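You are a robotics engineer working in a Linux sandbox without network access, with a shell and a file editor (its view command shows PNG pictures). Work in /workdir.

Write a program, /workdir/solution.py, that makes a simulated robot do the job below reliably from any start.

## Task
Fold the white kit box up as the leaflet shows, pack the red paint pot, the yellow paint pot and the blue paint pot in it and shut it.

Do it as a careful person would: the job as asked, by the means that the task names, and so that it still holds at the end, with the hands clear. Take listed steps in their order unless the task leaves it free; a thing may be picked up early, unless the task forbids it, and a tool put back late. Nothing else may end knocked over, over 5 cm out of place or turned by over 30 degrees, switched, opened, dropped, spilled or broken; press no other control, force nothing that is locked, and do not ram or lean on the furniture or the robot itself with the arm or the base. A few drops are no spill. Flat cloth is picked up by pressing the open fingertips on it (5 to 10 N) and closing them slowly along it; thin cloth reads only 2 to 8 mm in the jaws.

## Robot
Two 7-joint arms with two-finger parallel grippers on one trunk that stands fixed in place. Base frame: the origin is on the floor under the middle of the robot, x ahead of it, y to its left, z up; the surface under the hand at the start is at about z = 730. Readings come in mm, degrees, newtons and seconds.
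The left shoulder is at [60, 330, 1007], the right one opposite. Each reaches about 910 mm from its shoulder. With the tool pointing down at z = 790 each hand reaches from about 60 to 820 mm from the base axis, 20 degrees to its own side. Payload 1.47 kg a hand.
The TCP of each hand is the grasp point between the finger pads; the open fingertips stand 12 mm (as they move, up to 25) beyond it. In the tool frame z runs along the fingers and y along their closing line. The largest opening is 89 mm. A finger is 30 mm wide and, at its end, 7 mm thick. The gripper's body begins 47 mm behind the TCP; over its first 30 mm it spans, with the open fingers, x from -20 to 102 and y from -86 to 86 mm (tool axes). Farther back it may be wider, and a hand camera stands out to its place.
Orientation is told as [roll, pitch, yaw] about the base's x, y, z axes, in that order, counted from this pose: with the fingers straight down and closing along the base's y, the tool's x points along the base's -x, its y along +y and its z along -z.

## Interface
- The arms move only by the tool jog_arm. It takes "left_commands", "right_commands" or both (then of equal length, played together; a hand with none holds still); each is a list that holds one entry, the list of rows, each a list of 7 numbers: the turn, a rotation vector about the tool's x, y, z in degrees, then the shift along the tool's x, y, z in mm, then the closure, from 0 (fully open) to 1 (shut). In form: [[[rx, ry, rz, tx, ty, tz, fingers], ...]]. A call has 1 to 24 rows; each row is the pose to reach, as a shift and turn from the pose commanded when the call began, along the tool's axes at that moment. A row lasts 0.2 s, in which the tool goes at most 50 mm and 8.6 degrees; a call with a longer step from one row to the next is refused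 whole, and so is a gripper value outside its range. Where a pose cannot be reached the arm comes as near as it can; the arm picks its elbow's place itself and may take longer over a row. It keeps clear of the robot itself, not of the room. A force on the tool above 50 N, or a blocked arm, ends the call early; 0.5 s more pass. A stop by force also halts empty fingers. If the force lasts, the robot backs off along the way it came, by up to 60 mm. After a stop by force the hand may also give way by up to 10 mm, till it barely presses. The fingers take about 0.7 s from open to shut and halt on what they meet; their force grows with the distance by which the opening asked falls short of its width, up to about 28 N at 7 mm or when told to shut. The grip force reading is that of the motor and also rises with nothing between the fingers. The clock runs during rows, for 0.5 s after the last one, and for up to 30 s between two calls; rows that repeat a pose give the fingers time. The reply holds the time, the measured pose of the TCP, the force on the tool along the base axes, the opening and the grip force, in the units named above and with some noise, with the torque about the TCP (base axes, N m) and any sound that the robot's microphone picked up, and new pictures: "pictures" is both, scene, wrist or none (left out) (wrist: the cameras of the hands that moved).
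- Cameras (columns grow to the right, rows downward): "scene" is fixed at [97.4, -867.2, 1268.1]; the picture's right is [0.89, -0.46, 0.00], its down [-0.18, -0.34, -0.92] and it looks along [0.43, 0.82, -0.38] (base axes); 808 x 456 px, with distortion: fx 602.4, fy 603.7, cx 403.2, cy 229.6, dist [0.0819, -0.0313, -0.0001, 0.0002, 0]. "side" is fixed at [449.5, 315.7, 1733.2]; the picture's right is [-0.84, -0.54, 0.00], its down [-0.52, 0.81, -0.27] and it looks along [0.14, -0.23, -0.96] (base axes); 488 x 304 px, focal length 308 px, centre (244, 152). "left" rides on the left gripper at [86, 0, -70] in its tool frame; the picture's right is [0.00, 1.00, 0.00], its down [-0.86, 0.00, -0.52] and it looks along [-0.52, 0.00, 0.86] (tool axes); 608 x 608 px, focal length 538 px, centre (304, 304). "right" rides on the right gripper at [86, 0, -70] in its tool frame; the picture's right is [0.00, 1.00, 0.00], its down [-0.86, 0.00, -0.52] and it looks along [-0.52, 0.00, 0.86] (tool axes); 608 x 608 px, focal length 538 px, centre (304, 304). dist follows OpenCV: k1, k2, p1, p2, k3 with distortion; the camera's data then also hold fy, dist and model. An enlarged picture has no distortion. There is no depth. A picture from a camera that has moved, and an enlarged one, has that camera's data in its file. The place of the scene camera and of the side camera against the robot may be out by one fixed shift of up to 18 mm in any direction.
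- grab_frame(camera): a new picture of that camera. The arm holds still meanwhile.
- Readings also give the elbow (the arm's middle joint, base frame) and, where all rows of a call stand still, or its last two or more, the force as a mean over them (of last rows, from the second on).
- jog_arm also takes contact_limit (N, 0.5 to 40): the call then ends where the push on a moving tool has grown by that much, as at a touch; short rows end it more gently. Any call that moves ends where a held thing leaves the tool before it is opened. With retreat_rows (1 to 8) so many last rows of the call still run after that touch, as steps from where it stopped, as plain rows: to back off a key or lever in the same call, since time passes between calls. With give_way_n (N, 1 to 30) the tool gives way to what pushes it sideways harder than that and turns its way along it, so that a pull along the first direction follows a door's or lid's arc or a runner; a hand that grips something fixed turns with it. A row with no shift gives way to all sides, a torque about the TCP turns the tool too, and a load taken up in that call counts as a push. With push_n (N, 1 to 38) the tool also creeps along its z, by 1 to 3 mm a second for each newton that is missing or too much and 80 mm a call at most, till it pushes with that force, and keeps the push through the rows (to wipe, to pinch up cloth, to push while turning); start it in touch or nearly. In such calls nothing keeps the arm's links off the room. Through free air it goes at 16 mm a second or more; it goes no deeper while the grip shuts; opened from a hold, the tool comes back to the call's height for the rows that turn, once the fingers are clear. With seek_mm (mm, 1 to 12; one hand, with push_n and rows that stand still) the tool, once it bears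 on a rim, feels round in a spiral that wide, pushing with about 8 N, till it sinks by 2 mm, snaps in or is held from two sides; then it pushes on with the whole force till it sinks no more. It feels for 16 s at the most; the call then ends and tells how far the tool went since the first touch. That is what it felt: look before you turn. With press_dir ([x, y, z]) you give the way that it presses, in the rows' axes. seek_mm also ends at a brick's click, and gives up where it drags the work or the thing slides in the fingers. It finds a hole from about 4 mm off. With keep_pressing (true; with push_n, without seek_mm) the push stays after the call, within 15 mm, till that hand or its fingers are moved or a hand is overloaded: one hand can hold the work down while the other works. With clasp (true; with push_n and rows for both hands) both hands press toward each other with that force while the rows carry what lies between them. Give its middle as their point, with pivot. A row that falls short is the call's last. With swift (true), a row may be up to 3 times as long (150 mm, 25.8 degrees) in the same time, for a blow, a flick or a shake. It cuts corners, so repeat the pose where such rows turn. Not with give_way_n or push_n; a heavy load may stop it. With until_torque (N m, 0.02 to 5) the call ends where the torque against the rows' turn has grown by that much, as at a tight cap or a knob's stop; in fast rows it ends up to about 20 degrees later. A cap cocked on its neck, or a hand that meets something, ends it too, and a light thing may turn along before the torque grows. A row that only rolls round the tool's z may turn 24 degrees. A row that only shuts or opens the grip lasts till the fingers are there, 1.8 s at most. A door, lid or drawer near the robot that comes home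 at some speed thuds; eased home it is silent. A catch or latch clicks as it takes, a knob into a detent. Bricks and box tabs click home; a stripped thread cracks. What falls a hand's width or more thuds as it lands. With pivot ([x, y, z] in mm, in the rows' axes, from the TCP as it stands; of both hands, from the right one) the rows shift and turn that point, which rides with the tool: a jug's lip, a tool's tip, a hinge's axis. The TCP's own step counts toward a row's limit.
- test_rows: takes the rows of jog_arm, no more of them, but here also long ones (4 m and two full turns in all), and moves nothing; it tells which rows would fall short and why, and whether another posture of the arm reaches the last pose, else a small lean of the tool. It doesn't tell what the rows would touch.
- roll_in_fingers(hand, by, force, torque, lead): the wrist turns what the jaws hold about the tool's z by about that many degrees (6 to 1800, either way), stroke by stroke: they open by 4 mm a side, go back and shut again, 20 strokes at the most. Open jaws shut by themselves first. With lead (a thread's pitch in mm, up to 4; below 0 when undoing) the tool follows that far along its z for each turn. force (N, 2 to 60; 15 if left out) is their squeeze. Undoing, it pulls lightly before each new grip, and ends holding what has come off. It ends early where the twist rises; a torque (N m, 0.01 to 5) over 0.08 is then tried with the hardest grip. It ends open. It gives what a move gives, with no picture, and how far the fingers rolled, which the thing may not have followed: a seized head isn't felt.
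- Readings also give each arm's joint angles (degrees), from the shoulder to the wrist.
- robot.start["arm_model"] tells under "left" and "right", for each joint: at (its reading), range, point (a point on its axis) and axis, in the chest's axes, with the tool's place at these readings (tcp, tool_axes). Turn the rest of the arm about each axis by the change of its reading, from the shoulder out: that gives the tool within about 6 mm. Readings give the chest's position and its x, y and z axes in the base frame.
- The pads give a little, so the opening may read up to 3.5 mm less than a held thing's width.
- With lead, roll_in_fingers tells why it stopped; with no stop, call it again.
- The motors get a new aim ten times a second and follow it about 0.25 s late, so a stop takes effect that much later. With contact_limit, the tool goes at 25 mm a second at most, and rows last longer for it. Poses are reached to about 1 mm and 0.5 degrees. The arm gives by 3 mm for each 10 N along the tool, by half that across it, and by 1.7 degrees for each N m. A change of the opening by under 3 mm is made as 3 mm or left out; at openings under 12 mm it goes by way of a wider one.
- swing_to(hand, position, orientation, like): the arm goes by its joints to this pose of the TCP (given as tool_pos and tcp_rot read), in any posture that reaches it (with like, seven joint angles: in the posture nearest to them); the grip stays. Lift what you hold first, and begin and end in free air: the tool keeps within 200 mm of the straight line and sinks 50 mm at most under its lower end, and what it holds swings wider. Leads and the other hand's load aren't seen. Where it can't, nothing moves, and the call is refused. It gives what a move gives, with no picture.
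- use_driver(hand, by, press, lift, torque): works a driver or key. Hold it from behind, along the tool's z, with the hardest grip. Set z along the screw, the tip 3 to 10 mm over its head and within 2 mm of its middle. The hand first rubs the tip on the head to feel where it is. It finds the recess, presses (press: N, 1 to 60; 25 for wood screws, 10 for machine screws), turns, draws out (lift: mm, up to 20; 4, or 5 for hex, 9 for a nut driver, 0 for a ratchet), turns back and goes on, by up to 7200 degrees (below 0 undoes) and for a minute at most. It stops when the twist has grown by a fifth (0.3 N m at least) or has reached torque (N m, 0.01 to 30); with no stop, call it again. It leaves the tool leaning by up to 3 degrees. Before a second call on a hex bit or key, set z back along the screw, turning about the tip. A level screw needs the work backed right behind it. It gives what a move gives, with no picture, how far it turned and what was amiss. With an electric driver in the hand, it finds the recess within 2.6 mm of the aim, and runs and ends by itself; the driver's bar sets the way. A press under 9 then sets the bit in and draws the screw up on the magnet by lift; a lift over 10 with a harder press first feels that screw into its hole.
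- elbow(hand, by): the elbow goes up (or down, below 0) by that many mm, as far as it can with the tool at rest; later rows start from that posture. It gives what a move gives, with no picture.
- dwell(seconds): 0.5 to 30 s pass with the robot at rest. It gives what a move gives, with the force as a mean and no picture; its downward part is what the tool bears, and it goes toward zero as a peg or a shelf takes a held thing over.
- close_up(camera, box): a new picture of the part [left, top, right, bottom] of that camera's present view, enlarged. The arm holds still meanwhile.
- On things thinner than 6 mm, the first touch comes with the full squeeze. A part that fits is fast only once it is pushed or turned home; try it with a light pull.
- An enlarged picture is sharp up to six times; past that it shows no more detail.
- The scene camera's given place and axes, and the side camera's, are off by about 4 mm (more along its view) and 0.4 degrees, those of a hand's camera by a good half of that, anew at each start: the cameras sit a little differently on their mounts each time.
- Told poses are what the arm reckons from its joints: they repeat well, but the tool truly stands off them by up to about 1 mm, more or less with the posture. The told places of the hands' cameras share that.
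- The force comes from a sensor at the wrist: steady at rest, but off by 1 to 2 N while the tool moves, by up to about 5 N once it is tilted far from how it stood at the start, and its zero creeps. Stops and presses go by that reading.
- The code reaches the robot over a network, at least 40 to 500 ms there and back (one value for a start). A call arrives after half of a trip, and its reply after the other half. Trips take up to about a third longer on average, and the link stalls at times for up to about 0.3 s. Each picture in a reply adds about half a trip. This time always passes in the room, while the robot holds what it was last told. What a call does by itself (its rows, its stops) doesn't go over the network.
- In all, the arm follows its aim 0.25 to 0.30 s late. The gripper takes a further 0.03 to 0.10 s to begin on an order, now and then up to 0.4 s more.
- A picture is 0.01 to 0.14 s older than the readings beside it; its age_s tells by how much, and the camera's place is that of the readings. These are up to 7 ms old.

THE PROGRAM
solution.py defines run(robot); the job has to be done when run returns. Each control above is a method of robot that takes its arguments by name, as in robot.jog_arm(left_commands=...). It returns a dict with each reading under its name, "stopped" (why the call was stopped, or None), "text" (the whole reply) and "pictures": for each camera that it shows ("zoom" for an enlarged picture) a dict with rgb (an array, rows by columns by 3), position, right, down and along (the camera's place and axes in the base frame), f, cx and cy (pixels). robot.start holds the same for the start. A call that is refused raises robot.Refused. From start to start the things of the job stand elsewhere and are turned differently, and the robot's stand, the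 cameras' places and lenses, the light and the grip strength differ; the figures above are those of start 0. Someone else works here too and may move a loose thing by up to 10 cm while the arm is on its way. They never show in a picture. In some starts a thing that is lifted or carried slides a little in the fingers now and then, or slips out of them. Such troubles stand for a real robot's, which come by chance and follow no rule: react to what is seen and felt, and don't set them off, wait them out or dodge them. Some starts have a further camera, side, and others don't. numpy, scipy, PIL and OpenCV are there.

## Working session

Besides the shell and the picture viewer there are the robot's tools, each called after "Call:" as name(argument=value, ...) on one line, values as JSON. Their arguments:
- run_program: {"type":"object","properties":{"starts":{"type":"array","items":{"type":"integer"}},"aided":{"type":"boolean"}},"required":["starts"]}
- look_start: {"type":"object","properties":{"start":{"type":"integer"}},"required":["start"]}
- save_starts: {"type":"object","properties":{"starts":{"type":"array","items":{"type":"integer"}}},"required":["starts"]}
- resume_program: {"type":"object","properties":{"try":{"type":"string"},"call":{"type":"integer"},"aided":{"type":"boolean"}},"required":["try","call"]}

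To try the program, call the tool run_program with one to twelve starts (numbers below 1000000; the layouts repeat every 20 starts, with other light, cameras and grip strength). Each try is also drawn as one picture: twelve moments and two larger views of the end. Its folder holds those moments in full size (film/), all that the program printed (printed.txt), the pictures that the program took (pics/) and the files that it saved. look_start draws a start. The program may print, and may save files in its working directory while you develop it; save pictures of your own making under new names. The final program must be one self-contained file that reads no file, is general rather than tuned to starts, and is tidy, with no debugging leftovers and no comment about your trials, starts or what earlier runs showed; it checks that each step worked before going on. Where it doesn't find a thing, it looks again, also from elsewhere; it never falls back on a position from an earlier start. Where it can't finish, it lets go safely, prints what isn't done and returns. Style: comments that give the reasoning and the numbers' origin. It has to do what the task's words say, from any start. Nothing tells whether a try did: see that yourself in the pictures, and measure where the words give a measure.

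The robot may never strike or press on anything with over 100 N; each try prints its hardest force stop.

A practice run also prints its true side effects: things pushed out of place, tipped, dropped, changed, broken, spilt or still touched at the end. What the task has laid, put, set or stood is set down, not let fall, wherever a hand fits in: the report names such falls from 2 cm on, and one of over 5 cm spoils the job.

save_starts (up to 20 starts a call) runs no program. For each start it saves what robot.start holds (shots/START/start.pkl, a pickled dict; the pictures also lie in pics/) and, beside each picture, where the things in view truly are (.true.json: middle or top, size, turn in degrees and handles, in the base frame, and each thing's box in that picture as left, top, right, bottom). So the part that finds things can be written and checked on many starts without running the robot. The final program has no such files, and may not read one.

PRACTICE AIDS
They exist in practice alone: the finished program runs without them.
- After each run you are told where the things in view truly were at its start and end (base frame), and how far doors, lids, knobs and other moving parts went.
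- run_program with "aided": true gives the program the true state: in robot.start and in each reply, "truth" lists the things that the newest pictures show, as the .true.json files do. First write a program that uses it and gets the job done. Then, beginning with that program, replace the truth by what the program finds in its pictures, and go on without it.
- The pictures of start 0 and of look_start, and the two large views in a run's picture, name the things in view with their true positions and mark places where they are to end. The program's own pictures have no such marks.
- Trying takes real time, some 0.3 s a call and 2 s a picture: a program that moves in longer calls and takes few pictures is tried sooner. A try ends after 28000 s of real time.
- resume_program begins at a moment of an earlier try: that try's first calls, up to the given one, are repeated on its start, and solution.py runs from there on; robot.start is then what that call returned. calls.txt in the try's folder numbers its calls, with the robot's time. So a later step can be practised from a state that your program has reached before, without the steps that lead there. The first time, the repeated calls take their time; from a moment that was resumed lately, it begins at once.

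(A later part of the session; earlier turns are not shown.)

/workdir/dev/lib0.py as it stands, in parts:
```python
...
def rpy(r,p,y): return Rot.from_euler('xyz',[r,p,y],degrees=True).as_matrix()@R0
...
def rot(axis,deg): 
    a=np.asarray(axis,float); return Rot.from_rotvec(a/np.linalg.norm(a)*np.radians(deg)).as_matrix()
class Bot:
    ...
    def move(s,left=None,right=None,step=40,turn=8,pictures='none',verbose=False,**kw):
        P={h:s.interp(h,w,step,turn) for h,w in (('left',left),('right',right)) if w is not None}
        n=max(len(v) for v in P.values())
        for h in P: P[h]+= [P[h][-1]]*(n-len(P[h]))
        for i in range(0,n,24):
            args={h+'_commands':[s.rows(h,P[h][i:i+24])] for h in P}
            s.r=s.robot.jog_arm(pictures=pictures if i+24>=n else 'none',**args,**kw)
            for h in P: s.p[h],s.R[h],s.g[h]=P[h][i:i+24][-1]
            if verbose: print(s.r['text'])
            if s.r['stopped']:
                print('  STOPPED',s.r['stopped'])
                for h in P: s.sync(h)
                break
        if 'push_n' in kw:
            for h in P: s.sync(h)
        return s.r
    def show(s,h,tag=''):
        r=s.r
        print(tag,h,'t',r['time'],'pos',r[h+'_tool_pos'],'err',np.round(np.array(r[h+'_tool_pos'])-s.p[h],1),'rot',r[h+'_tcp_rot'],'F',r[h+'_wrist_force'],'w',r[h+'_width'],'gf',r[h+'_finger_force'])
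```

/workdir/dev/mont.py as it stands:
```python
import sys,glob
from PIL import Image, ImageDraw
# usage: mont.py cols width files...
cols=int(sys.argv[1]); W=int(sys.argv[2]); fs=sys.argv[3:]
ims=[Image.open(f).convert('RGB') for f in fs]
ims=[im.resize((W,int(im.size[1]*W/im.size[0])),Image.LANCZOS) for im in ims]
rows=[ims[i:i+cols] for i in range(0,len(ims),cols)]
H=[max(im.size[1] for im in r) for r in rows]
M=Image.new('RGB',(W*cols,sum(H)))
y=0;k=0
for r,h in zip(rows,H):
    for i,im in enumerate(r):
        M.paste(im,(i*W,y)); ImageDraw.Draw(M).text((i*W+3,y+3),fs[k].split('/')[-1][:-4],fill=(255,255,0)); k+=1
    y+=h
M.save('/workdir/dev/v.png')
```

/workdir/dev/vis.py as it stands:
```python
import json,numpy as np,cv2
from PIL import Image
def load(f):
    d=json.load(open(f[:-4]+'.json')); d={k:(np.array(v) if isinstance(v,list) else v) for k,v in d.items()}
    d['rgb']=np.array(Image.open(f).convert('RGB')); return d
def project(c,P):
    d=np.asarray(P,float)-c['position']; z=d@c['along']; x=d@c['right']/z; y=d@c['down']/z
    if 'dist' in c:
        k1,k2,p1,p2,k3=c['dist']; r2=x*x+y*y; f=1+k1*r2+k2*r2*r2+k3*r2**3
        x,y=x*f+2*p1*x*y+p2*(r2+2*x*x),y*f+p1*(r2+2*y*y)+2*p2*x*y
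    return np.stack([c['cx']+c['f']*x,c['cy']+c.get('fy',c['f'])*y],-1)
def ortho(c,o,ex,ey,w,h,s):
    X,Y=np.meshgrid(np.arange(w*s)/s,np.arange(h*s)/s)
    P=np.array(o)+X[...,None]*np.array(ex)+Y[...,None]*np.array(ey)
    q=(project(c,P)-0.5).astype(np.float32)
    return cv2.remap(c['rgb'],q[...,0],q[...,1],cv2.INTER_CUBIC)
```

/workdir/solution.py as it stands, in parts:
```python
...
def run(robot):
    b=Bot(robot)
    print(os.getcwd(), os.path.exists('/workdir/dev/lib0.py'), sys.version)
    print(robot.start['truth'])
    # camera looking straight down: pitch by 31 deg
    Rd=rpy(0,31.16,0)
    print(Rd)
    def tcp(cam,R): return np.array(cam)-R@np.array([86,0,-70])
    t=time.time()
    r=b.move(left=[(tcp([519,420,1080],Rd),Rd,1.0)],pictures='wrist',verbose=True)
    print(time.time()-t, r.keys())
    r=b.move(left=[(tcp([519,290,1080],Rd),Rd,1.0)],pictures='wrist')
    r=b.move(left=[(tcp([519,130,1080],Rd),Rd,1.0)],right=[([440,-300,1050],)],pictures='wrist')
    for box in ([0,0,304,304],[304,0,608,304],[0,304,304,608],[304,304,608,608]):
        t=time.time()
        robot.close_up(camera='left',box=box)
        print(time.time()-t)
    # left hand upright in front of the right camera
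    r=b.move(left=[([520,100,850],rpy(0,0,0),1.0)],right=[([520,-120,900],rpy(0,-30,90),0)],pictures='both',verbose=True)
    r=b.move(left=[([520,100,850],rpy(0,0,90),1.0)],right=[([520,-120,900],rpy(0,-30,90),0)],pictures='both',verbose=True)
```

View /workdir/dev/v.png

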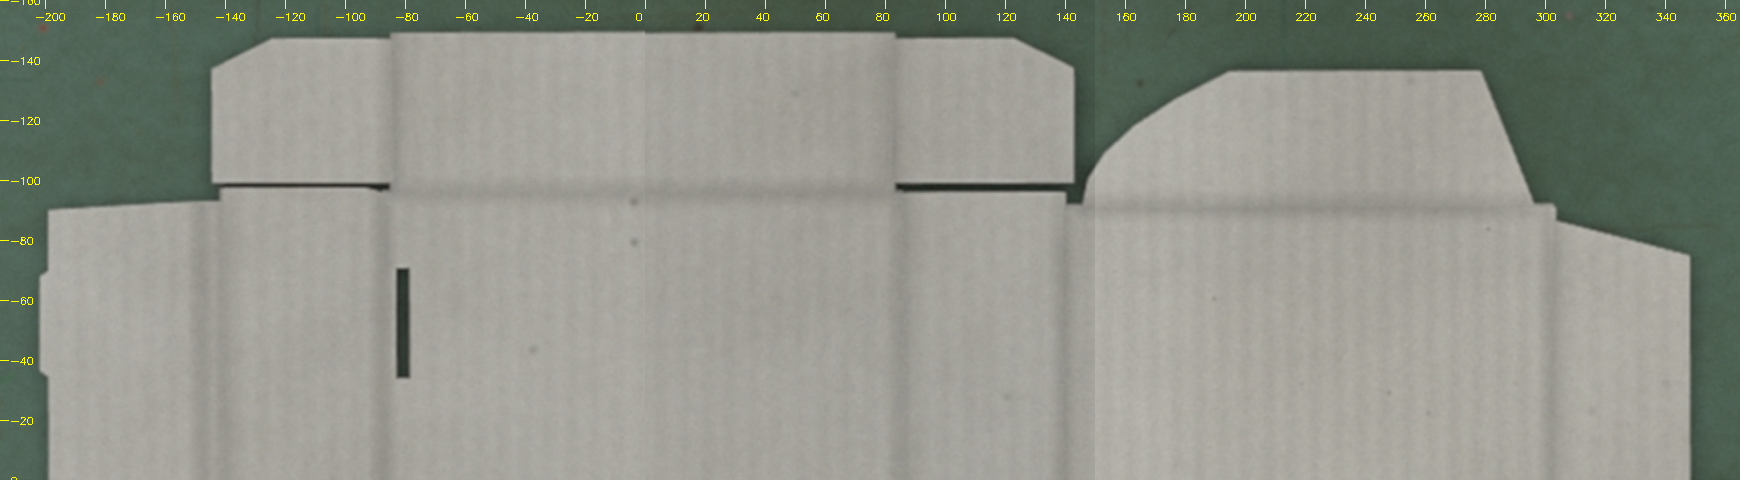

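```bash
cd /workdir
cat > dev/e.py <<'EOF'
def run(robot):
    b=Bot(robot)
    sc=robot.start['pictures']['scene']; print(sc['position'],sc['along'])
    b.move(left=[([450,350,1000],rpy(0,0,0),1.0)],right=[([540,-150,900],rpy(0,0,0),1.0)])
    # touch the table at several tilts
    for (r,p) in ((0,0),(15,0),(30,0),(45,0),(-30,0),(0,15),(0,30),(0,-30)):
        R=rpy(r,p,0); tip=np.array([545,-190,740.])
        extra=7*abs(np.sin(np.radians(r)))+15*abs(np.sin(np.radians(p)))
        b.move(right=[(tip-25*R[:,2]+[0,0,30],R),(tip-25*R[:,2]+[0,0,extra-3],R)])
        b.move(right=[(tip-25*R[:,2]+[0,0,extra-18],R)],step=1.0,contact_limit=3)
        res=b.r
        print(r,p,'tipz',np.round(np.array(res['right_tool_pos'])+25*rpy(*res['right_tcp_rot'])[:,2],2),res['right_wrist_force'],res['stopped'],res['time'])
        if (r,p)==(0,0): print(res['text'])
        res=robot.dwell(seconds=0.5)
        print('   ',np.round(np.array(res['right_tool_pos'])+25*rpy(*res['right_tcp_rot'])[:,2],2),res['right_wrist_force'])
        b.move(right=[(b.p['right']+[0,0,30],R)])
    sys.path.insert(0,'/workdir/dev')
    from vis import project
    for yaw,g in ((0,1),(-90,1),(-90,0)):
        a=sc['along']; y0=np.degrees(np.arctan2(a[1],a[0]))-90
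        pos=np.array([420,-330,1000.])
        b.move(right=[(pos,rpy(0,0,yaw+y0),g)]*3)
        b.show('right')
        q=project(sc,pos+[0,0,70])
        robot.close_up(camera='scene',box=[int(q[0]-180),int(q[1]-100),int(q[0]+180),int(q[1]+100)])
EOF
cat dev/lib0.py dev/e.py > solution.py
```

```text
(no output)
```

Call:
run_program(starts=[9])

```text
start 9: the program ran to its end; ended at 71 s after 39 calls; force stops 0; side effects: none; picture: runs/004_start9/film.png
truly, at the start (base frame, mm): white kit box middle [519.0, 236.0, 731.0], turned 0.0 degrees; red paint pot middle [467.0, -87.0, 744.0], turned 96.0 degrees; white kit box inside top [519.0, 238.0, 733.0], turned 0.0 degrees; yellow paint pot middle [624.0, -29.0, 744.0], turned -147.0 degrees; blue paint pot middle [646.0, -115.0, 744.0], turned -120.0 degrees; white kit box left side middle [396.0, 236.0, 731.0], turned to 0.0 degrees (shut 90.0, open 0.0); white kit box left back ear middle [396.0, 348.0, 731.0], turned to 0.0 degrees (shut 90.0, open 0.0); white kit box back wall middle [519.0, 349.0, 731.0], turned to -0.0 degrees (shut 90.0, open 0.0); white kit box left front ear middle [396.0, 123.0, 731.0], turned to -0.0 degrees (shut 90.0, open 0.0); white kit box front wall middle [519.0, 123.0, 731.0], turned to -0.0 degrees (shut 90.0, open 0.0); white kit box right side middle [642.0, 236.0, 731.0], turned to 0.0 degrees (shut 90.0, open 0.0); white kit box left lid wing middle [406.0, 461.0, 731.0], turned to 0.0 degrees (shut 90.0, open 0.0); white kit box lid middle [519.0, 457.0, 731.0], turned to 0.0 degrees (shut 90.0, open 0.0); white kit box wall top middle [519.0, 93.0, 731.0], turned to -0.0 degrees (shut 90.0, open 0.0); white kit box right back ear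 middle [642.0, 348.0, 731.0], turned to 0.0 degrees (shut 90.0, open 0.0); white kit box inner wall middle [519.0, 63.0, 731.0], turned to -0.0 degrees (shut 90.0, open 0.0)
truly, at the end (base frame, mm): white kit box middle [519.0, 236.0, 731.0], turned 0.0 degrees; red paint pot middle [467.0, -87.0, 744.0], turned 96.0 degrees; white kit box inside top [519.0, 238.0, 733.0], turned 0.0 degrees; yellow paint pot middle [624.0, -29.0, 744.0], turned -147.0 degrees; blue paint pot middle [646.0, -115.0, 744.0], turned -120.0 degrees; white kit box left back ear middle [396.0, 348.0, 731.0], turned to 0.0 degrees (shut 90.0, open 0.0); white kit box back wall middle [519.0, 349.0, 731.0], turned to -0.0 degrees (shut 90.0, open 0.0); white kit box left lid wing middle [406.0, 461.0, 731.0], turned to 0.0 degrees (shut 90.0, open 0.0); white kit box lid middle [519.0, 457.0, 731.0], turned to 0.0 degrees (shut 90.0, open 0.0); white kit box left side middle [396.0, 236.0, 731.0], turned to 0.0 degrees (shut 90.0, open 0.0); white kit box right back ear middle [642.0, 348.0, 731.0], turned to 0.0 degrees (shut 90.0, open 0.0); white kit box right lid wing middle [631.0, 461.0, 731.0], turned to 0.0 degrees (shut 90.0, open 0.0); white kit box lid flap middle [519.0, 561.0, 731.0], turned to 0.0 degrees (shut 90.0, open 0.0); white kit box right side middle [642.0, 236.0, 731.0], turned to 0.0 degrees (shut 90.0, open 0.0); white kit box left front ear middle [396.0, 123.0, 731.0], turned to -0.0 degrees (shut 90.0, open 0.0); white kit box front wall middle [519.0, 123.0, 731.0], turned to -0.0 degrees (shut 90.0, open 0.0)
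truly, parts that move: white kit box left side turns from 90 (shut) to 0 (open) degrees: 0 at the start, 0 to 0 on the way, 0 at the end; white kit box left back ear turns from 90 (shut) to 0 (open) degrees: 0 at the start, 0 to 0 on the way, 0 at the end; white kit box back wall turns from 90 (shut) to 0 (open) degrees: -0 at the start, -0 to -0 on the way, -0 at the end; white kit box left front ear turns from 90 (shut) to 0 (open) degrees: -0 at the start, -0 to -0 on the way, -0 at the end; white kit box front wall turns from 90 (shut) to 0 (open) degrees: -0 at the start, -0 to -0 on the way, -0 at the end; white kit box right side turns from 90 (shut) to 0 (open) degrees: 0 at the start, 0 to 0 on the way, 0 at the end; white kit box left lid wing turns from 90 (shut) to 0 (open) degrees: 0 at the start, 0 to 0 on the way, 0 at the end; white kit box lid turns from 90 (shut) to 0 (open) degrees: 0 at the start, 0 to 0 on the way, 0 at the end
ol changed by as much as was asked; the commanded pose now lies on the row's line, as far along as the tool got
45 0 tipz [ 545.01 -189.68  733.26] [-1.1, 0.1, 0.8] stopped in row 11 (right hand): the force on the tool changed by as much as was asked; the commanded pose now lies on the row's line, as far along as the tool got 27.0
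    [ 545.01 -189.68  733.26] [-1.1, 0.0, 0.5]
  STOPPED stopped in row 12 (right hand): the force on the tool changed by as much as was asked; the commanded pose now lies on the row's line, as far along as the tool got
-30 0 tipz [ 545.03 -190.    731.85] [1.4, -1.2, 1.6] stopped in row 12 (right hand): the force on the tool changed by as much as was asked; the commanded pose now lies on the row's line, as far along as the tool got 35.7
    [ 545.03 -190.    731.85] [1.3, -0.9, 1.4]
  STOPPED stopped in row 10 (right hand): the force on the tool changed by as much as was asked; the commanded pose now lies on the row's line, as far along as the tool got
0 15 tipz [ 544.75 -190.45  733.37] [0.1, -1.5, -0.1] stopped in row 10 (right hand): the force on the tool changed by as much as was asked; the commanded pose now lies on the row's line, as far along as the tool got 42.9
    [ 544.85 -190.45  733.37] [0.2, -1.3, -0.3]
  STOPPED stopped in row 11 (right hand): the force on the tool changed by as much as was asked; the commanded pose now lies on the row's line, as far along as the tool got
0 30 tipz [ 545.04 -189.78  737.23] [0.4, -2.3, 0.1] stopped in row 11 (right hand): the force on the tool changed by as much as was asked; the commanded pose now lies on the row's line, as far along as the tool got 50.0
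    [ 545.04 -189.88  737.23] [0.5, -2.4, 0.0]
  STOPPED stopped in row 10 (right hand): the force on the tool changed by as much as was asked; the commanded pose now lies on the row's line, as far along as the tool got
0 -30 tipz [ 545.06 -190.12  737.03] [0.5, 1.6, 1.9] stopped in row 10 (right hand): the force on the tool changed by as much as was asked; the commanded pose now lies on the row's line, as far along as the tool got 57.9
    [ 545.06 -190.12  737.03] [0.5, 1.6, 1.8]
 right t 63.3 pos [419.7, -330.3, 999.6] err [-0.3 -0.3 -0.4] rot [0.3, -0.1, -19.5] F [0.3, -0.2, 0.2] w 0.0 gf 14.2
 right t 67.5 pos [419.5, -330.8, 999.6] err [-0.5 -0.8 -0.4] rot [0.1, -0.1, -109.9] F [0.0, 0.1, 0.1] w 0.0 gf 13.9
 right t 69.9 pos [419.5, -330.8, 999.7] err [-0.5 -0.8 -0.3] rot [0.1, -0.1, -109.8] F [0.2, 0.2, 0.1] w 88.9 gf 0.2
```

```bash
cd /workdir; grep -v STOPPED runs/004_start9/printed.txt | cut -c1-90 | head -42; python3 dev/mont.py 2 808 runs/004_start9/pics/*zoom.png
```

```text
[ 238.5 -591.  1185.8] [ 0.3139  0.8659 -0.3894]
0 0 tipz [ 545.11 -190.49  729.4 ] [-0.8, -0.4, 1.5] stopped in row 10 (right hand): the f
time: 6.4
left_tool_pos: [450.1, 350.0, 999.9]
left_tcp_rot: [0.0, -0.1, 0.0]
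left_wrist_force: [-0.4, -0.2, -0.2]
left_moment: [0.03, -0.06, 0.0]
left_width: 0.0
left_finger_force: 17.7
left_joint angles: [55.1, -27.1, -49.6, 127.5, -21.4, 72.0, -164.3]
left_elbow: [34.1, 436.9, 1282.7]
right_tool_pos: [545.2, -190.4, 754.4]
right_tcp_rot: [-0.2, 0.2, 0.1]
right_wrist_force: [-0.8, -0.4, 1.5]
right_moment: [0.01, -0.04, -0.01]
right_width: 0.0
right_finger_force: 13.8
right_joint angles: [27.1, 27.0, -11.0, 120.2, 8.8, 33.8, -170.2]
right_elbow: [224.1, -257.0, 1245.0]
right joints allow a turn about the tool's z of: [360.0, -50.0]
chest position: [-0.0, 0.0, 1007.2]
chest axes: [[1.0, 0.0, 0.0], [0.0, 1.0, 0.0], [0.0, 0.0, 1.0]]
stopped in row 10 (right hand): the force on the tool changed by as much as was asked; the
    [ 545.31 -190.29  729.4 ] [-0.3, 0.1, 0.5]
15 0 tipz [ 544.68 -189.93  730.65] [-0.9, 0.1, 0.8] stopped in row 11 (right hand): the f
    [ 544.68 -189.83  730.65] [-0.8, 0.1, 0.7]
30 0 tipz [ 545.2  -189.82  731.79] [-0.9, 0.2, 0.6] stopped in row 11 (right hand): the f
    [ 545.24 -189.82  731.89] [-0.9, 0.3, 0.5]
45 0 tipz [ 545.01 -189.68  733.26] [-1.1, 0.1, 0.8] stopped in row 11 (right hand): the f
    [ 545.01 -189.68  733.26] [-1.1, 0.0, 0.5]
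-30 0 tipz [ 545.03 -190.    731.85] [1.4, -1.2, 1.6] stopped in row 12 (right hand): the 
    [ 545.03 -190.    731.85] [1.3, -0.9, 1.4]
0 15 tipz [ 544.75 -190.45  733.37] [0.1, -1.5, -0.1] stopped in row 10 (right hand): the 
    [ 544.85 -190.45  733.37] [0.2, -1.3, -0.3]
0 30 tipz [ 545.04 -189.78  737.23] [0.4, -2.3, 0.1] stopped in row 11 (right hand): the f
    [ 545.04 -189.88  737.23] [0.5, -2.4, 0.0]
0 -30 tipz [ 545.06 -190.12  737.03] [0.5, 1.6, 1.9] stopped in row 10 (right hand): the f
    [ 545.06 -190.12  737.03] [0.5, 1.6, 1.8]
 right t 63.3 pos [419.7, -330.3, 999.6] err [-0.3 -0.3 -0.4] rot [0.3, -0.1, -19.5] F [0.
 right t 67.5 pos [419.5, -330.8, 999.6] err [-0.5 -0.8 -0.4] rot [0.1, -0.1, -109.9] F [0
 right t 69.9 pos [419.5, -330.8, 999.7] err [-0.5 -0.8 -0.3] rot [0.1, -0.1, -109.8] F [0
```

View /workdir/dev/v.png

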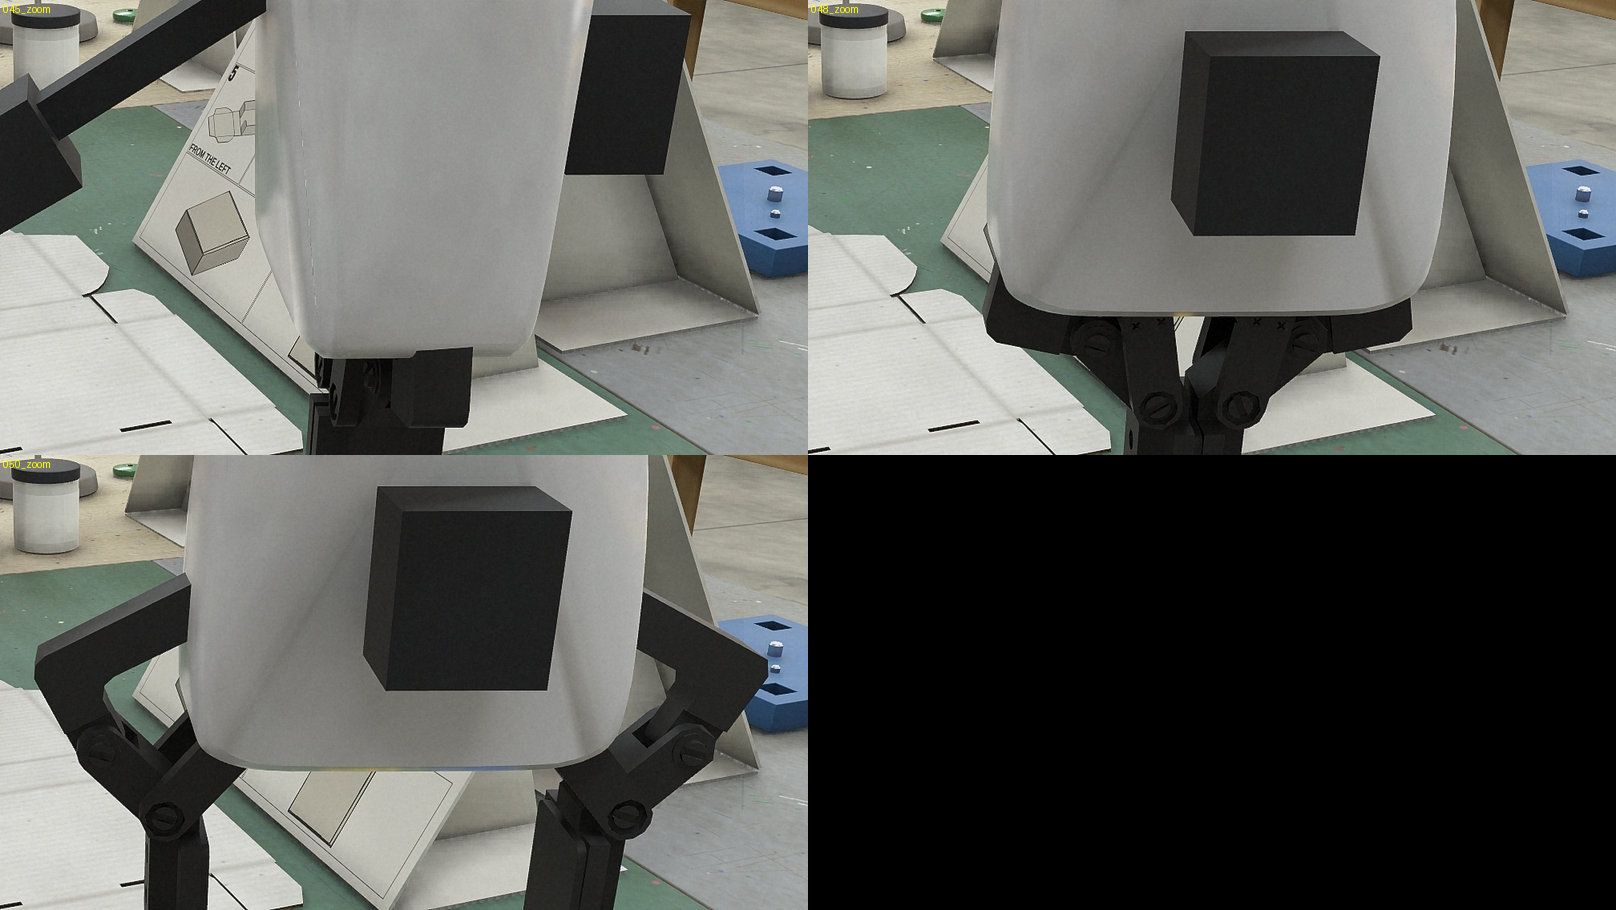

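```bash
cd /workdir; cat >> dev/lib0.py <<'EOF'
SHORT={'left side':'LS','right side':'RS','left back ear':'LBE','left front ear':'LFE','right back ear':'RBE','right front ear':'RFE','back wall':'BW','front wall':'FW','wall top':'WT','inner wall':'IW','lid':'LID','left lid wing':'LW','right lid wing':'RW','lid flap':'LF'}
def truth(r,tag=''):
    T={t['name']:t for t in r.get('truth',[])}
    s=' '.join(f"{v}={T['white kit box '+k]['now']:.0f}" for k,v in SHORT.items() if 'white kit box '+k in T and abs(T['white kit box '+k]['now'])>0.5)
    bx=T.get('white kit box')
    print('  TRUTH',tag,(bx['centre'],bx['yaw'],bx['tilt']) if bx else None,s)
    return T
def look(robot,cam='scene',tag=''):
    return truth(robot.grab_frame(camera=cam),tag)
def zoom(robot,P,half=110,cam='scene'):
    sys.path.insert(0,'/workdir/dev')
    from vis import project
    c=robot.start['pictures'][cam] if 'pictures' in robot.start and cam in robot.start['pictures'] else robot.grab_frame(camera=cam)['pictures'][cam]
    q=project(c,P); H,W=c['rgb'].shape[:2]; hh=half*H/W
    q=np.clip(q,[half,hh],[W-half,H-hh])
    return robot.close_up(camera=cam,box=[int(q[0]-half),int(q[1]-hh),int(q[0]+half),int(q[1]+hh)])
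EOF
sed -i "s/print('  STOPPED',s.r\['stopped'\])/print('  STOPPED',s.r['stopped'][:90])/" dev/lib0.py
cat > dev/e.py <<'EOF'
def run(robot):
    b=Bot(robot)
    sc=robot.start['pictures']['scene']
    a=sc['along']; y0=np.degrees(np.arctan2(a[1],a[0]))-90
    for yaw,g in ((0,1),(-90,1),(-90,0)):
        pos=np.array([450,-100,960.])
        d=pos+[0,0,40]-sc['position']; d/=np.linalg.norm(d)
        y0=np.degrees(np.arctan2(d[1],d[0]))-90
        R=rot(np.cross([0,0,1],d),-np.degrees(np.arcsin(d[2])))@rpy(0,0,yaw+y0)
        b.move(right=[(pos,R,g)]*4,left=[([380,380,950],rpy(0,0,0),1.0)])
        b.show('right')
        zoom(robot,pos-35*R[:,2],170)
    C=np.array([519,236,730.])
    RH=rpy(0,0,0)
    b.move(right=[([450,-100,900],RH),(C+[60,-25,100],RH),(C+[60,-25,20],RH,0)])
    b.move(right=[(None,)]*8,push_n=15,keep_pressing=True); b.show('right')
    RL=rpy(0,0,0)
    tip=lambda u,v,z:C+[u,v,z+24.5]
    b.move(left=[(tip(-172,50,80),RL,1.0),(tip(-172,50,5),RL,1.0)]); b.show('left')
    b.move(left=[(tip(-172,50,-3),)],step=1,contact_limit=2); b.show('left')
    z0=b.r['left_tool_pos'][2]-730-24.5
    b.move(left=[(tip(-172,50,z0+0.6),)]); b.show('left')
    b.move(left=[(tip(-160,50,z0+0.6),)],step=1,contact_limit=4); b.show('left'); b.show('right')
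    u0=b.r['left_tool_pos'][0]-519
    print('edge at',u0+15.3)
    for th in (0,3,6,10,15,20,30,40,50,60,70):
        t=np.radians(th); r=53-1.5
        b.move(left=[(tip(u0+53-r*np.cos(t),50,z0+0.6+r*np.sin(t)*0.9),)]*3,step=2)
        b.show('left',th)
        if th in (10,30,50,70): truth(zoom(robot,C+[-100,0,30]))
    b.move(left=[(tip(-190,50,50),)])
    truth(zoom(robot,C+[-100,0,30]))
    b.show('right')
EOF
cat dev/lib0.py dev/e.py > solution.py
```

```text
(no output)
```

Call:
run_program(starts=[9], aided=true)

```text
start 9: the program ran to its end; ended at 53 s after 30 calls; force stops 0; side effects: kit box is still touched; kit box front is still touched; picture: runs/005_start9/film.png
truly, at the start (base frame, mm): white kit box middle [519.0, 236.0, 731.0], turned 0.0 degrees; red paint pot middle [467.0, -87.0, 744.0], turned 96.0 degrees; white kit box inside top [519.0, 238.0, 733.0], turned 0.0 degrees; yellow paint pot middle [624.0, -29.0, 744.0], turned -147.0 degrees; blue paint pot middle [646.0, -115.0, 744.0], turned -120.0 degrees; white kit box left side middle [396.0, 236.0, 731.0], turned to 0.0 degrees (shut 90.0, open 0.0); white kit box left back ear middle [396.0, 348.0, 731.0], turned to 0.0 degrees (shut 90.0, open 0.0); white kit box back wall middle [519.0, 349.0, 731.0], turned to -0.0 degrees (shut 90.0, open 0.0); white kit box left front ear middle [396.0, 123.0, 731.0], turned to -0.0 degrees (shut 90.0, open 0.0); white kit box front wall middle [519.0, 123.0, 731.0], turned to -0.0 degrees (shut 90.0, open 0.0); white kit box right side middle [642.0, 236.0, 731.0], turned to 0.0 degrees (shut 90.0, open 0.0); white kit box left lid wing middle [406.0, 461.0, 731.0], turned to 0.0 degrees (shut 90.0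, open 0.0); white kit box lid middle [519.0, 457.0, 731.0], turned to 0.0 degrees (shut 90.0, open 0.0); white kit box wall top middle [519.0, 93.0, 731.0], turned to -0.0 degrees (shut 90.0, open 0.0); white kit box right back ear middle [642.0, 348.0, 731.0], turned to 0.0 degrees (shut 90.0, open 0.0); white kit box inner wall middle [519.0, 63.0, 731.0], turned to -0.0 degrees (shut 90.0, open 0.0)
truly, at the end (base frame, mm): white kit box middle [520.0, 237.0, 731.0], turned 0.0 degrees; red paint pot middle [467.0, -87.0, 744.0], turned 96.0 degrees; white kit box inside top [520.0, 239.0, 733.0], turned 0.0 degrees; yellow paint pot middle [624.0, -29.0, 744.0], turned -147.0 degrees; blue paint pot middle [646.0, -115.0, 744.0], turned -120.0 degrees; white kit box front wall middle [520.0, 124.0, 731.0], turned to -0.0 degrees (shut 90.0, open 0.0); white kit box right side middle [643.0, 237.0, 731.0], turned to 0.0 degrees (shut 90.0, open 0.0); white kit box right front ear middle [643.0, 124.0, 732.0], turned to 0.0 degrees (shut 90.0, open 0.0); white kit box wall top middle [520.0, 94.0, 731.0], turned to 0.0 degrees (shut 90.0, open 0.0); white kit box left side middle [397.0, 237.0, 732.0], turned to 1.2 degrees (shut 90.0, open 0.0); white kit box left back ear middle [397.0, 350.0, 732.0], turned to 0.0 degrees (shut 90.0, open 0.0); white kit box inner wall middle [520.0, 65.0, 732.0], turned to 0.0 degrees (shut 90.0, open 0.0); white kit box back wall middle [520.0, 350.0, 731.0], turned to 0.0 degrees (shut 90.0, open 0.0); white kit box left front ear middle [397.0, 125.0, 732.0], turned to 0.0 degrees (shut 90.0, open 0.0); white kit box right back ear middle [643.0, 349.0, 732.0], turned to 0.0 degrees (shut 90.0, open 0.0); white kit box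 left lid wing middle [408.0, 462.0, 732.0], turned to 0.0 degrees (shut 90.0, open 0.0)
truly, parts that move: white kit box left side turns from 90 (shut) to 0 (open) degrees: 0 at the start, 0 to 2 on the way, 1.2 at the end; white kit box left back ear turns from 90 (shut) to 0 (open) degrees: 0 at the start, 0 to 0 on the way, 0 at the end; white kit box back wall turns from 90 (shut) to 0 (open) degrees: -0 at the start, -0 to -0 on the way, 0 at the end; white kit box left front ear turns from 90 (shut) to 0 (open) degrees: -0 at the start, -0 to -0 on the way, 0 at the end; white kit box front wall turns from 90 (shut) to 0 (open) degrees: -0 at the start, -0 to -0 on the way, -0 at the end; white kit box right side turns from 90 (shut) to 0 (open) degrees: 0 at the start, 0 to 0 on the way, 0 at the end; white kit box left lid wing turns from 90 (shut) to 0 (open) degrees: 0 at the start, 0 to 0 on the way, 0 at the end; white kit box lid turns from 90 (shut) to 0 (open) degrees: 0 at the start, 0 to 0 on the way, 0 at the end
 t 19.7 pos [567.6, 183.1, 744.7] err [0. 0. 0.] rot [-0.1, -0.3, -0.1] F [-4.4, -4.2, 15.3] w 89.3 gf 1.3
 left t 21.8 pos [346.1, 285.6, 759.9] err [-0.9 -0.4  0.4] rot [0.1, 0.2, 0.1] F [-0.1, 0.0, -0.3] w 0.0 gf 17.8
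  STOPPED stopped in row 8 (left hand): the force on the tool changed by as much as was asked; the c
 left t 24.2 pos [346.1, 285.7, 754.3] err [0. 0. 0.] rot [0.0, 0.0, 0.0] F [0.1, -0.1, -0.3] w 0.0 gf 17.8
 left t 25.2 pos [347.2, 286.6, 754.5] err [ 0.2  0.6 -0.4] rot [0.0, 0.0, 0.1] F [0.0, -0.1, -0.2] w 0.0 gf 17.4
  STOPPED stopped in row 10 (left hand): the force on the tool changed by as much as was asked; the 
 left t 28.0 pos [354.9, 285.9, 754.8] err [0. 0. 0.] rot [0.0, 0.0, 0.1] F [-0.3, -0.1, -0.4] w 0.0 gf 17.4
 right t 28.0 pos [567.9, 183.4, 744.7] err [0.3 0.3 0. ] rot [-0.1, -0.4, -0.2] F [-2.3, -2.4, 14.3] w 89.3 gf 1.3
edge at -148.8
0 left t 29.5 pos [355.3, 286.6, 754.8] err [-1.1  0.6 -0.1] rot [0.0, 0.1, 0.0] F [-2.0, -0.6, -0.4] w 0.0 gf 16.7
3 left t 31.1 pos [355.2, 286.4, 756.6] err [-1.3  0.4 -0.7] rot [0.0, 0.1, 0.1] F [-2.5, 0.7, -0.8] w 0.0 gf 17.3
6 left t 32.7 pos [356.8, 286.9, 759.8] err [0.1 0.9 0.1] rot [0.0, 0.0, 0.1] F [0.2, 0.2, -0.2] w 0.0 gf 18.2
10 left t 34.4 pos [356.6, 286.5, 762.5] err [-0.6  0.5 -0.4] rot [0.0, 0.0, 0.0] F [-0.2, -0.2, -0.4] w 0.0 gf 17.5
  TRUTH  ([520.0, 237.0, 731.0], 0.0, 0) LS=1
15 left t 36.6 pos [358.0, 286.1, 766.8] err [-0.2  0.1 -0.1] rot [0.0, 0.0, 0.1] F [0.3, -0.2, -0.5] w 0.0 gf 18.2
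20 left t 38.6 pos [359.6, 286.2, 770.5] err [ 0.1  0.2 -0.3] rot [0.0, 0.0, 0.0] F [-0.1, -0.1, -0.4] w 0.0 gf 18.3
30 left t 40.9 pos [363.1, 286.5, 778.0] err [-0.2  0.5 -0.1] rot [0.0, 0.0, 0.0] F [0.0, 0.0, -0.3] w 0.0 gf 17.3
  TRUTH  ([520.0, 237.0, 731.0], 0.0, 0) LS=1
40 left t 43.6 pos [368.2, 286.7, 784.4] err [-0.2  0.7 -0.3] rot [0.0, 0.0, 0.0] F [0.1, 0.0, -0.6] w 0.0 gf 18.0
50 left t 45.9 pos [374.6, 285.9, 790.4] err [-0.2 -0.1 -0. ] rot [0.0, 0.0, 0.0] F [-0.1, -0.2, -0.6] w 0.0 gf 18.0
  TRUTH  ([520.0, 237.0, 731.0], 0.0, 0) LS=1
60 left t 48.6 pos [382.0, 286.1, 794.5] err [-0.1  0.1 -0.5] rot [0.0, 0.0, 0.0] F [0.2, 0.1, -0.5] w 0.0 gf 17.8
70 left t 50.9 pos [389.9, 286.2, 797.9] err [-0.4  0.2 -0.6] rot [0.0, 0.0, 0.1] F [-0.1, 0.3, -0.3] w 0.0 gf 18.0
  TRUTH  ([520.0, 237.0, 731.0], 0.0, 0) LS=1
  TRUTH  ([520.0, 237.0, 731.0], 0.0, 0) LS=1
 right t 52.5 pos [568.5, 183.5, 744.7] err [0.9 0.4 0. ] rot [0.0, -0.4, -0.2] F [-1.2, -1.9, 13.6] w 89.3 gf 1.5
```

```bash
cd /workdir; head -4 runs/005_start9/printed.txt; python3 dev/mont.py 2 808 $(ls runs/005_start9/pics/*zoom.png | head -4)
```

```text
 right t 2.1 pos [449.9, -99.7, 959.3] err [-0.1  0.3 -0.7] rot [-19.4, -0.2, -23.0] F [0.9, -1.0, 0.6] w 0.0 gf 14.1
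 right t 6.4 pos [450.1, -100.1, 960.2] err [ 0.1 -0.1  0.2] rot [0.0, -19.1, -113.4] F [0.7, -0.8, 0.3] w 0.0 gf 14.3
 right t 9.5 pos [450.1, -100.1, 960.2] err [ 0.1 -0.1  0.2] rot [0.0, -19.1, -113.4] F [0.7, -0.8, 0.3] w 88.9 gf 0.0
 right t 19.7 pos [567.6, 183.1, 744.7] err [0. 0. 0.] rot [-0.1, -0.3, -0.1] F [-4.4, -4.2, 15.3] w 89.3 gf 1.3
```

View /workdir/dev/v.png

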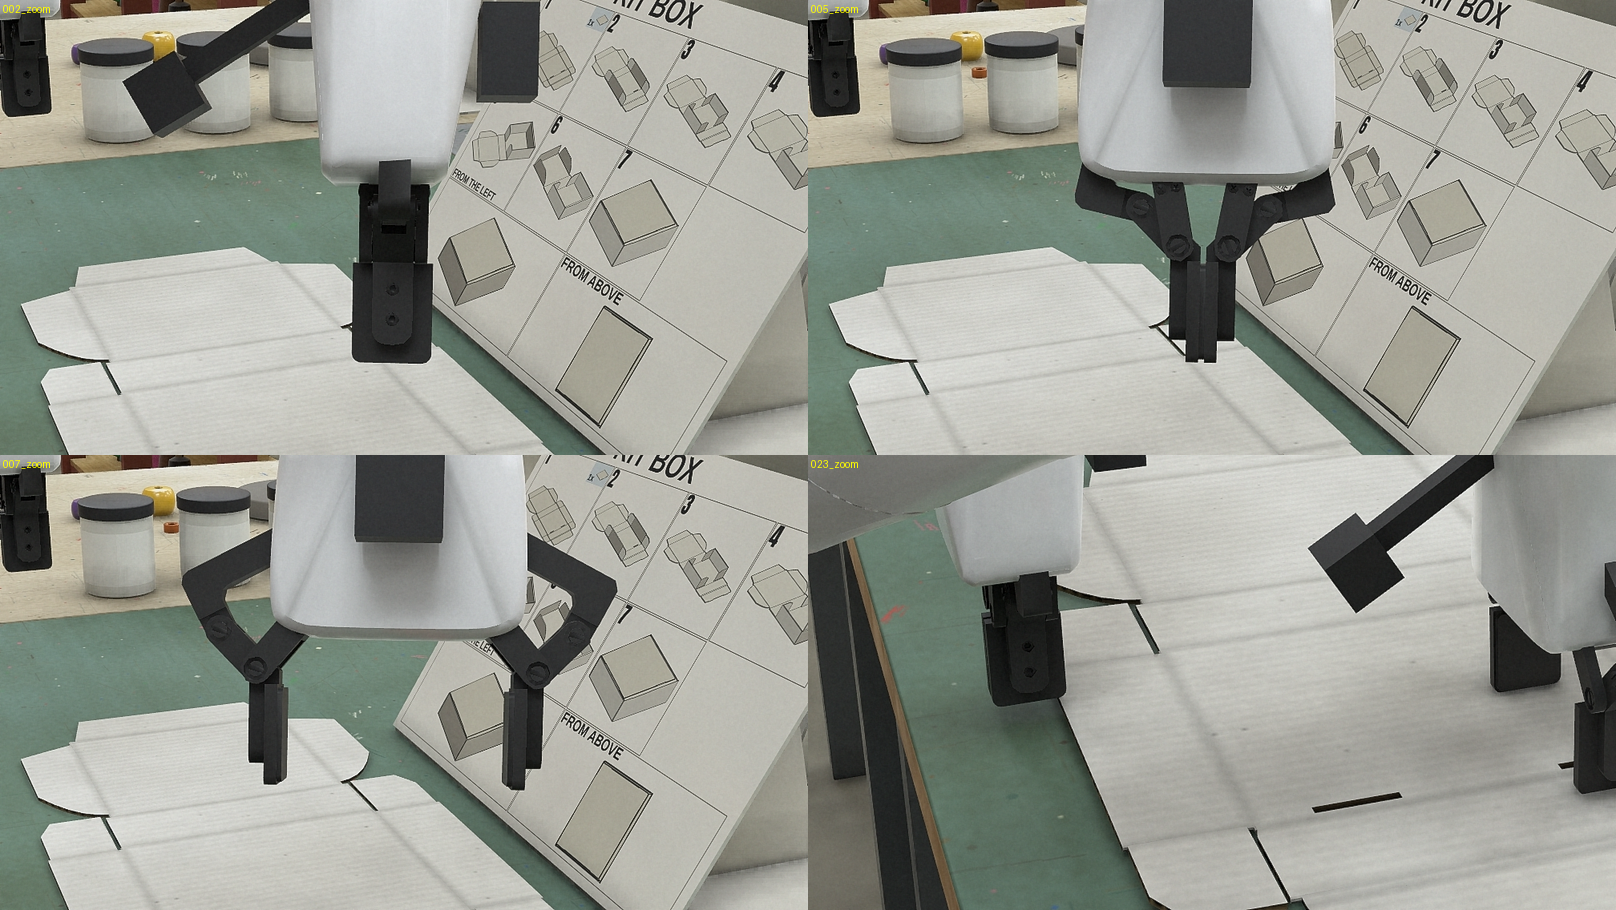

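```bash
cd /workdir
python3 - <<'EOF'
s=open('/workdir/dev/lib0.py').read()
s=s.replace("            if verbose: print(s.r['text'])\n","            if verbose: print(s.r['text'])\n            else:\n                for l in s.r['text'].split('\\n'):\n                    k=l.split(':')[0]\n                    if k not in s.r and not l.startswith('stopped'): print('  NOTE',l[:200])\n                if s.r.get('sound'): print('  SOUND',s.r['sound'])\n")
open('/workdir/dev/lib0.py','w').write(s)
EOF
cat > dev/e.py <<'EOF'
def run(robot):
    b=Bot(robot)
    C=np.array([519,236,730.])
    RH=rpy(0,0,0)
    b.move(left=[([340,300,900],rpy(0,0,0),1.0)],right=[([450,-100,950],RH)])
    b.move(right=[([480,0,900],RH),(C+[50,-25,100],RH),(C+[50,-25,17],RH,0)]); b.show('right')
    b.move(right=[(None,)]*8,push_n=25,keep_pressing=True); b.show('right')
    RL=rpy(0,0,0)
    tip=lambda u,v,z:C+[u,v,z+24.5]
    b.move(left=[(tip(-172,20,80),RL,1.0),(tip(-172,20,5),RL,1.0)]); b.show('left')
    b.move(left=[(tip(-172,20,-3),)],step=1,contact_limit=2); b.show('left')
    z0=b.r['left_tool_pos'][2]-730-24.5
    b.move(left=[(tip(-172,20,z0+0.6),)]); b.show('left')
    for u in (-166,-164,-162,-161,-160):
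        b.move(left=[(tip(u,20,z0+0.6),)]*3,step=2); b.show('left',u)
    b.show('right')
    u0=-160
    for th in (2,4,6,10,15,20,30,40,50,60,70):
        t=np.radians(th); r=53
        b.move(left=[(tip(u0+53-r*np.cos(t),20,z0+0.6+r*np.sin(t)*0.9),)]*3,step=2)
        b.show('left',th)
        if th in (10,30,50,70): truth(zoom(robot,C+[-100,0,30]))
    b.move(left=[(tip(-190,20,50),)])
    truth(zoom(robot,C+[-100,0,30]))
    b.show('right')
EOF
cat dev/lib0.py dev/e.py > solution.py
```

```text
(no output)
```

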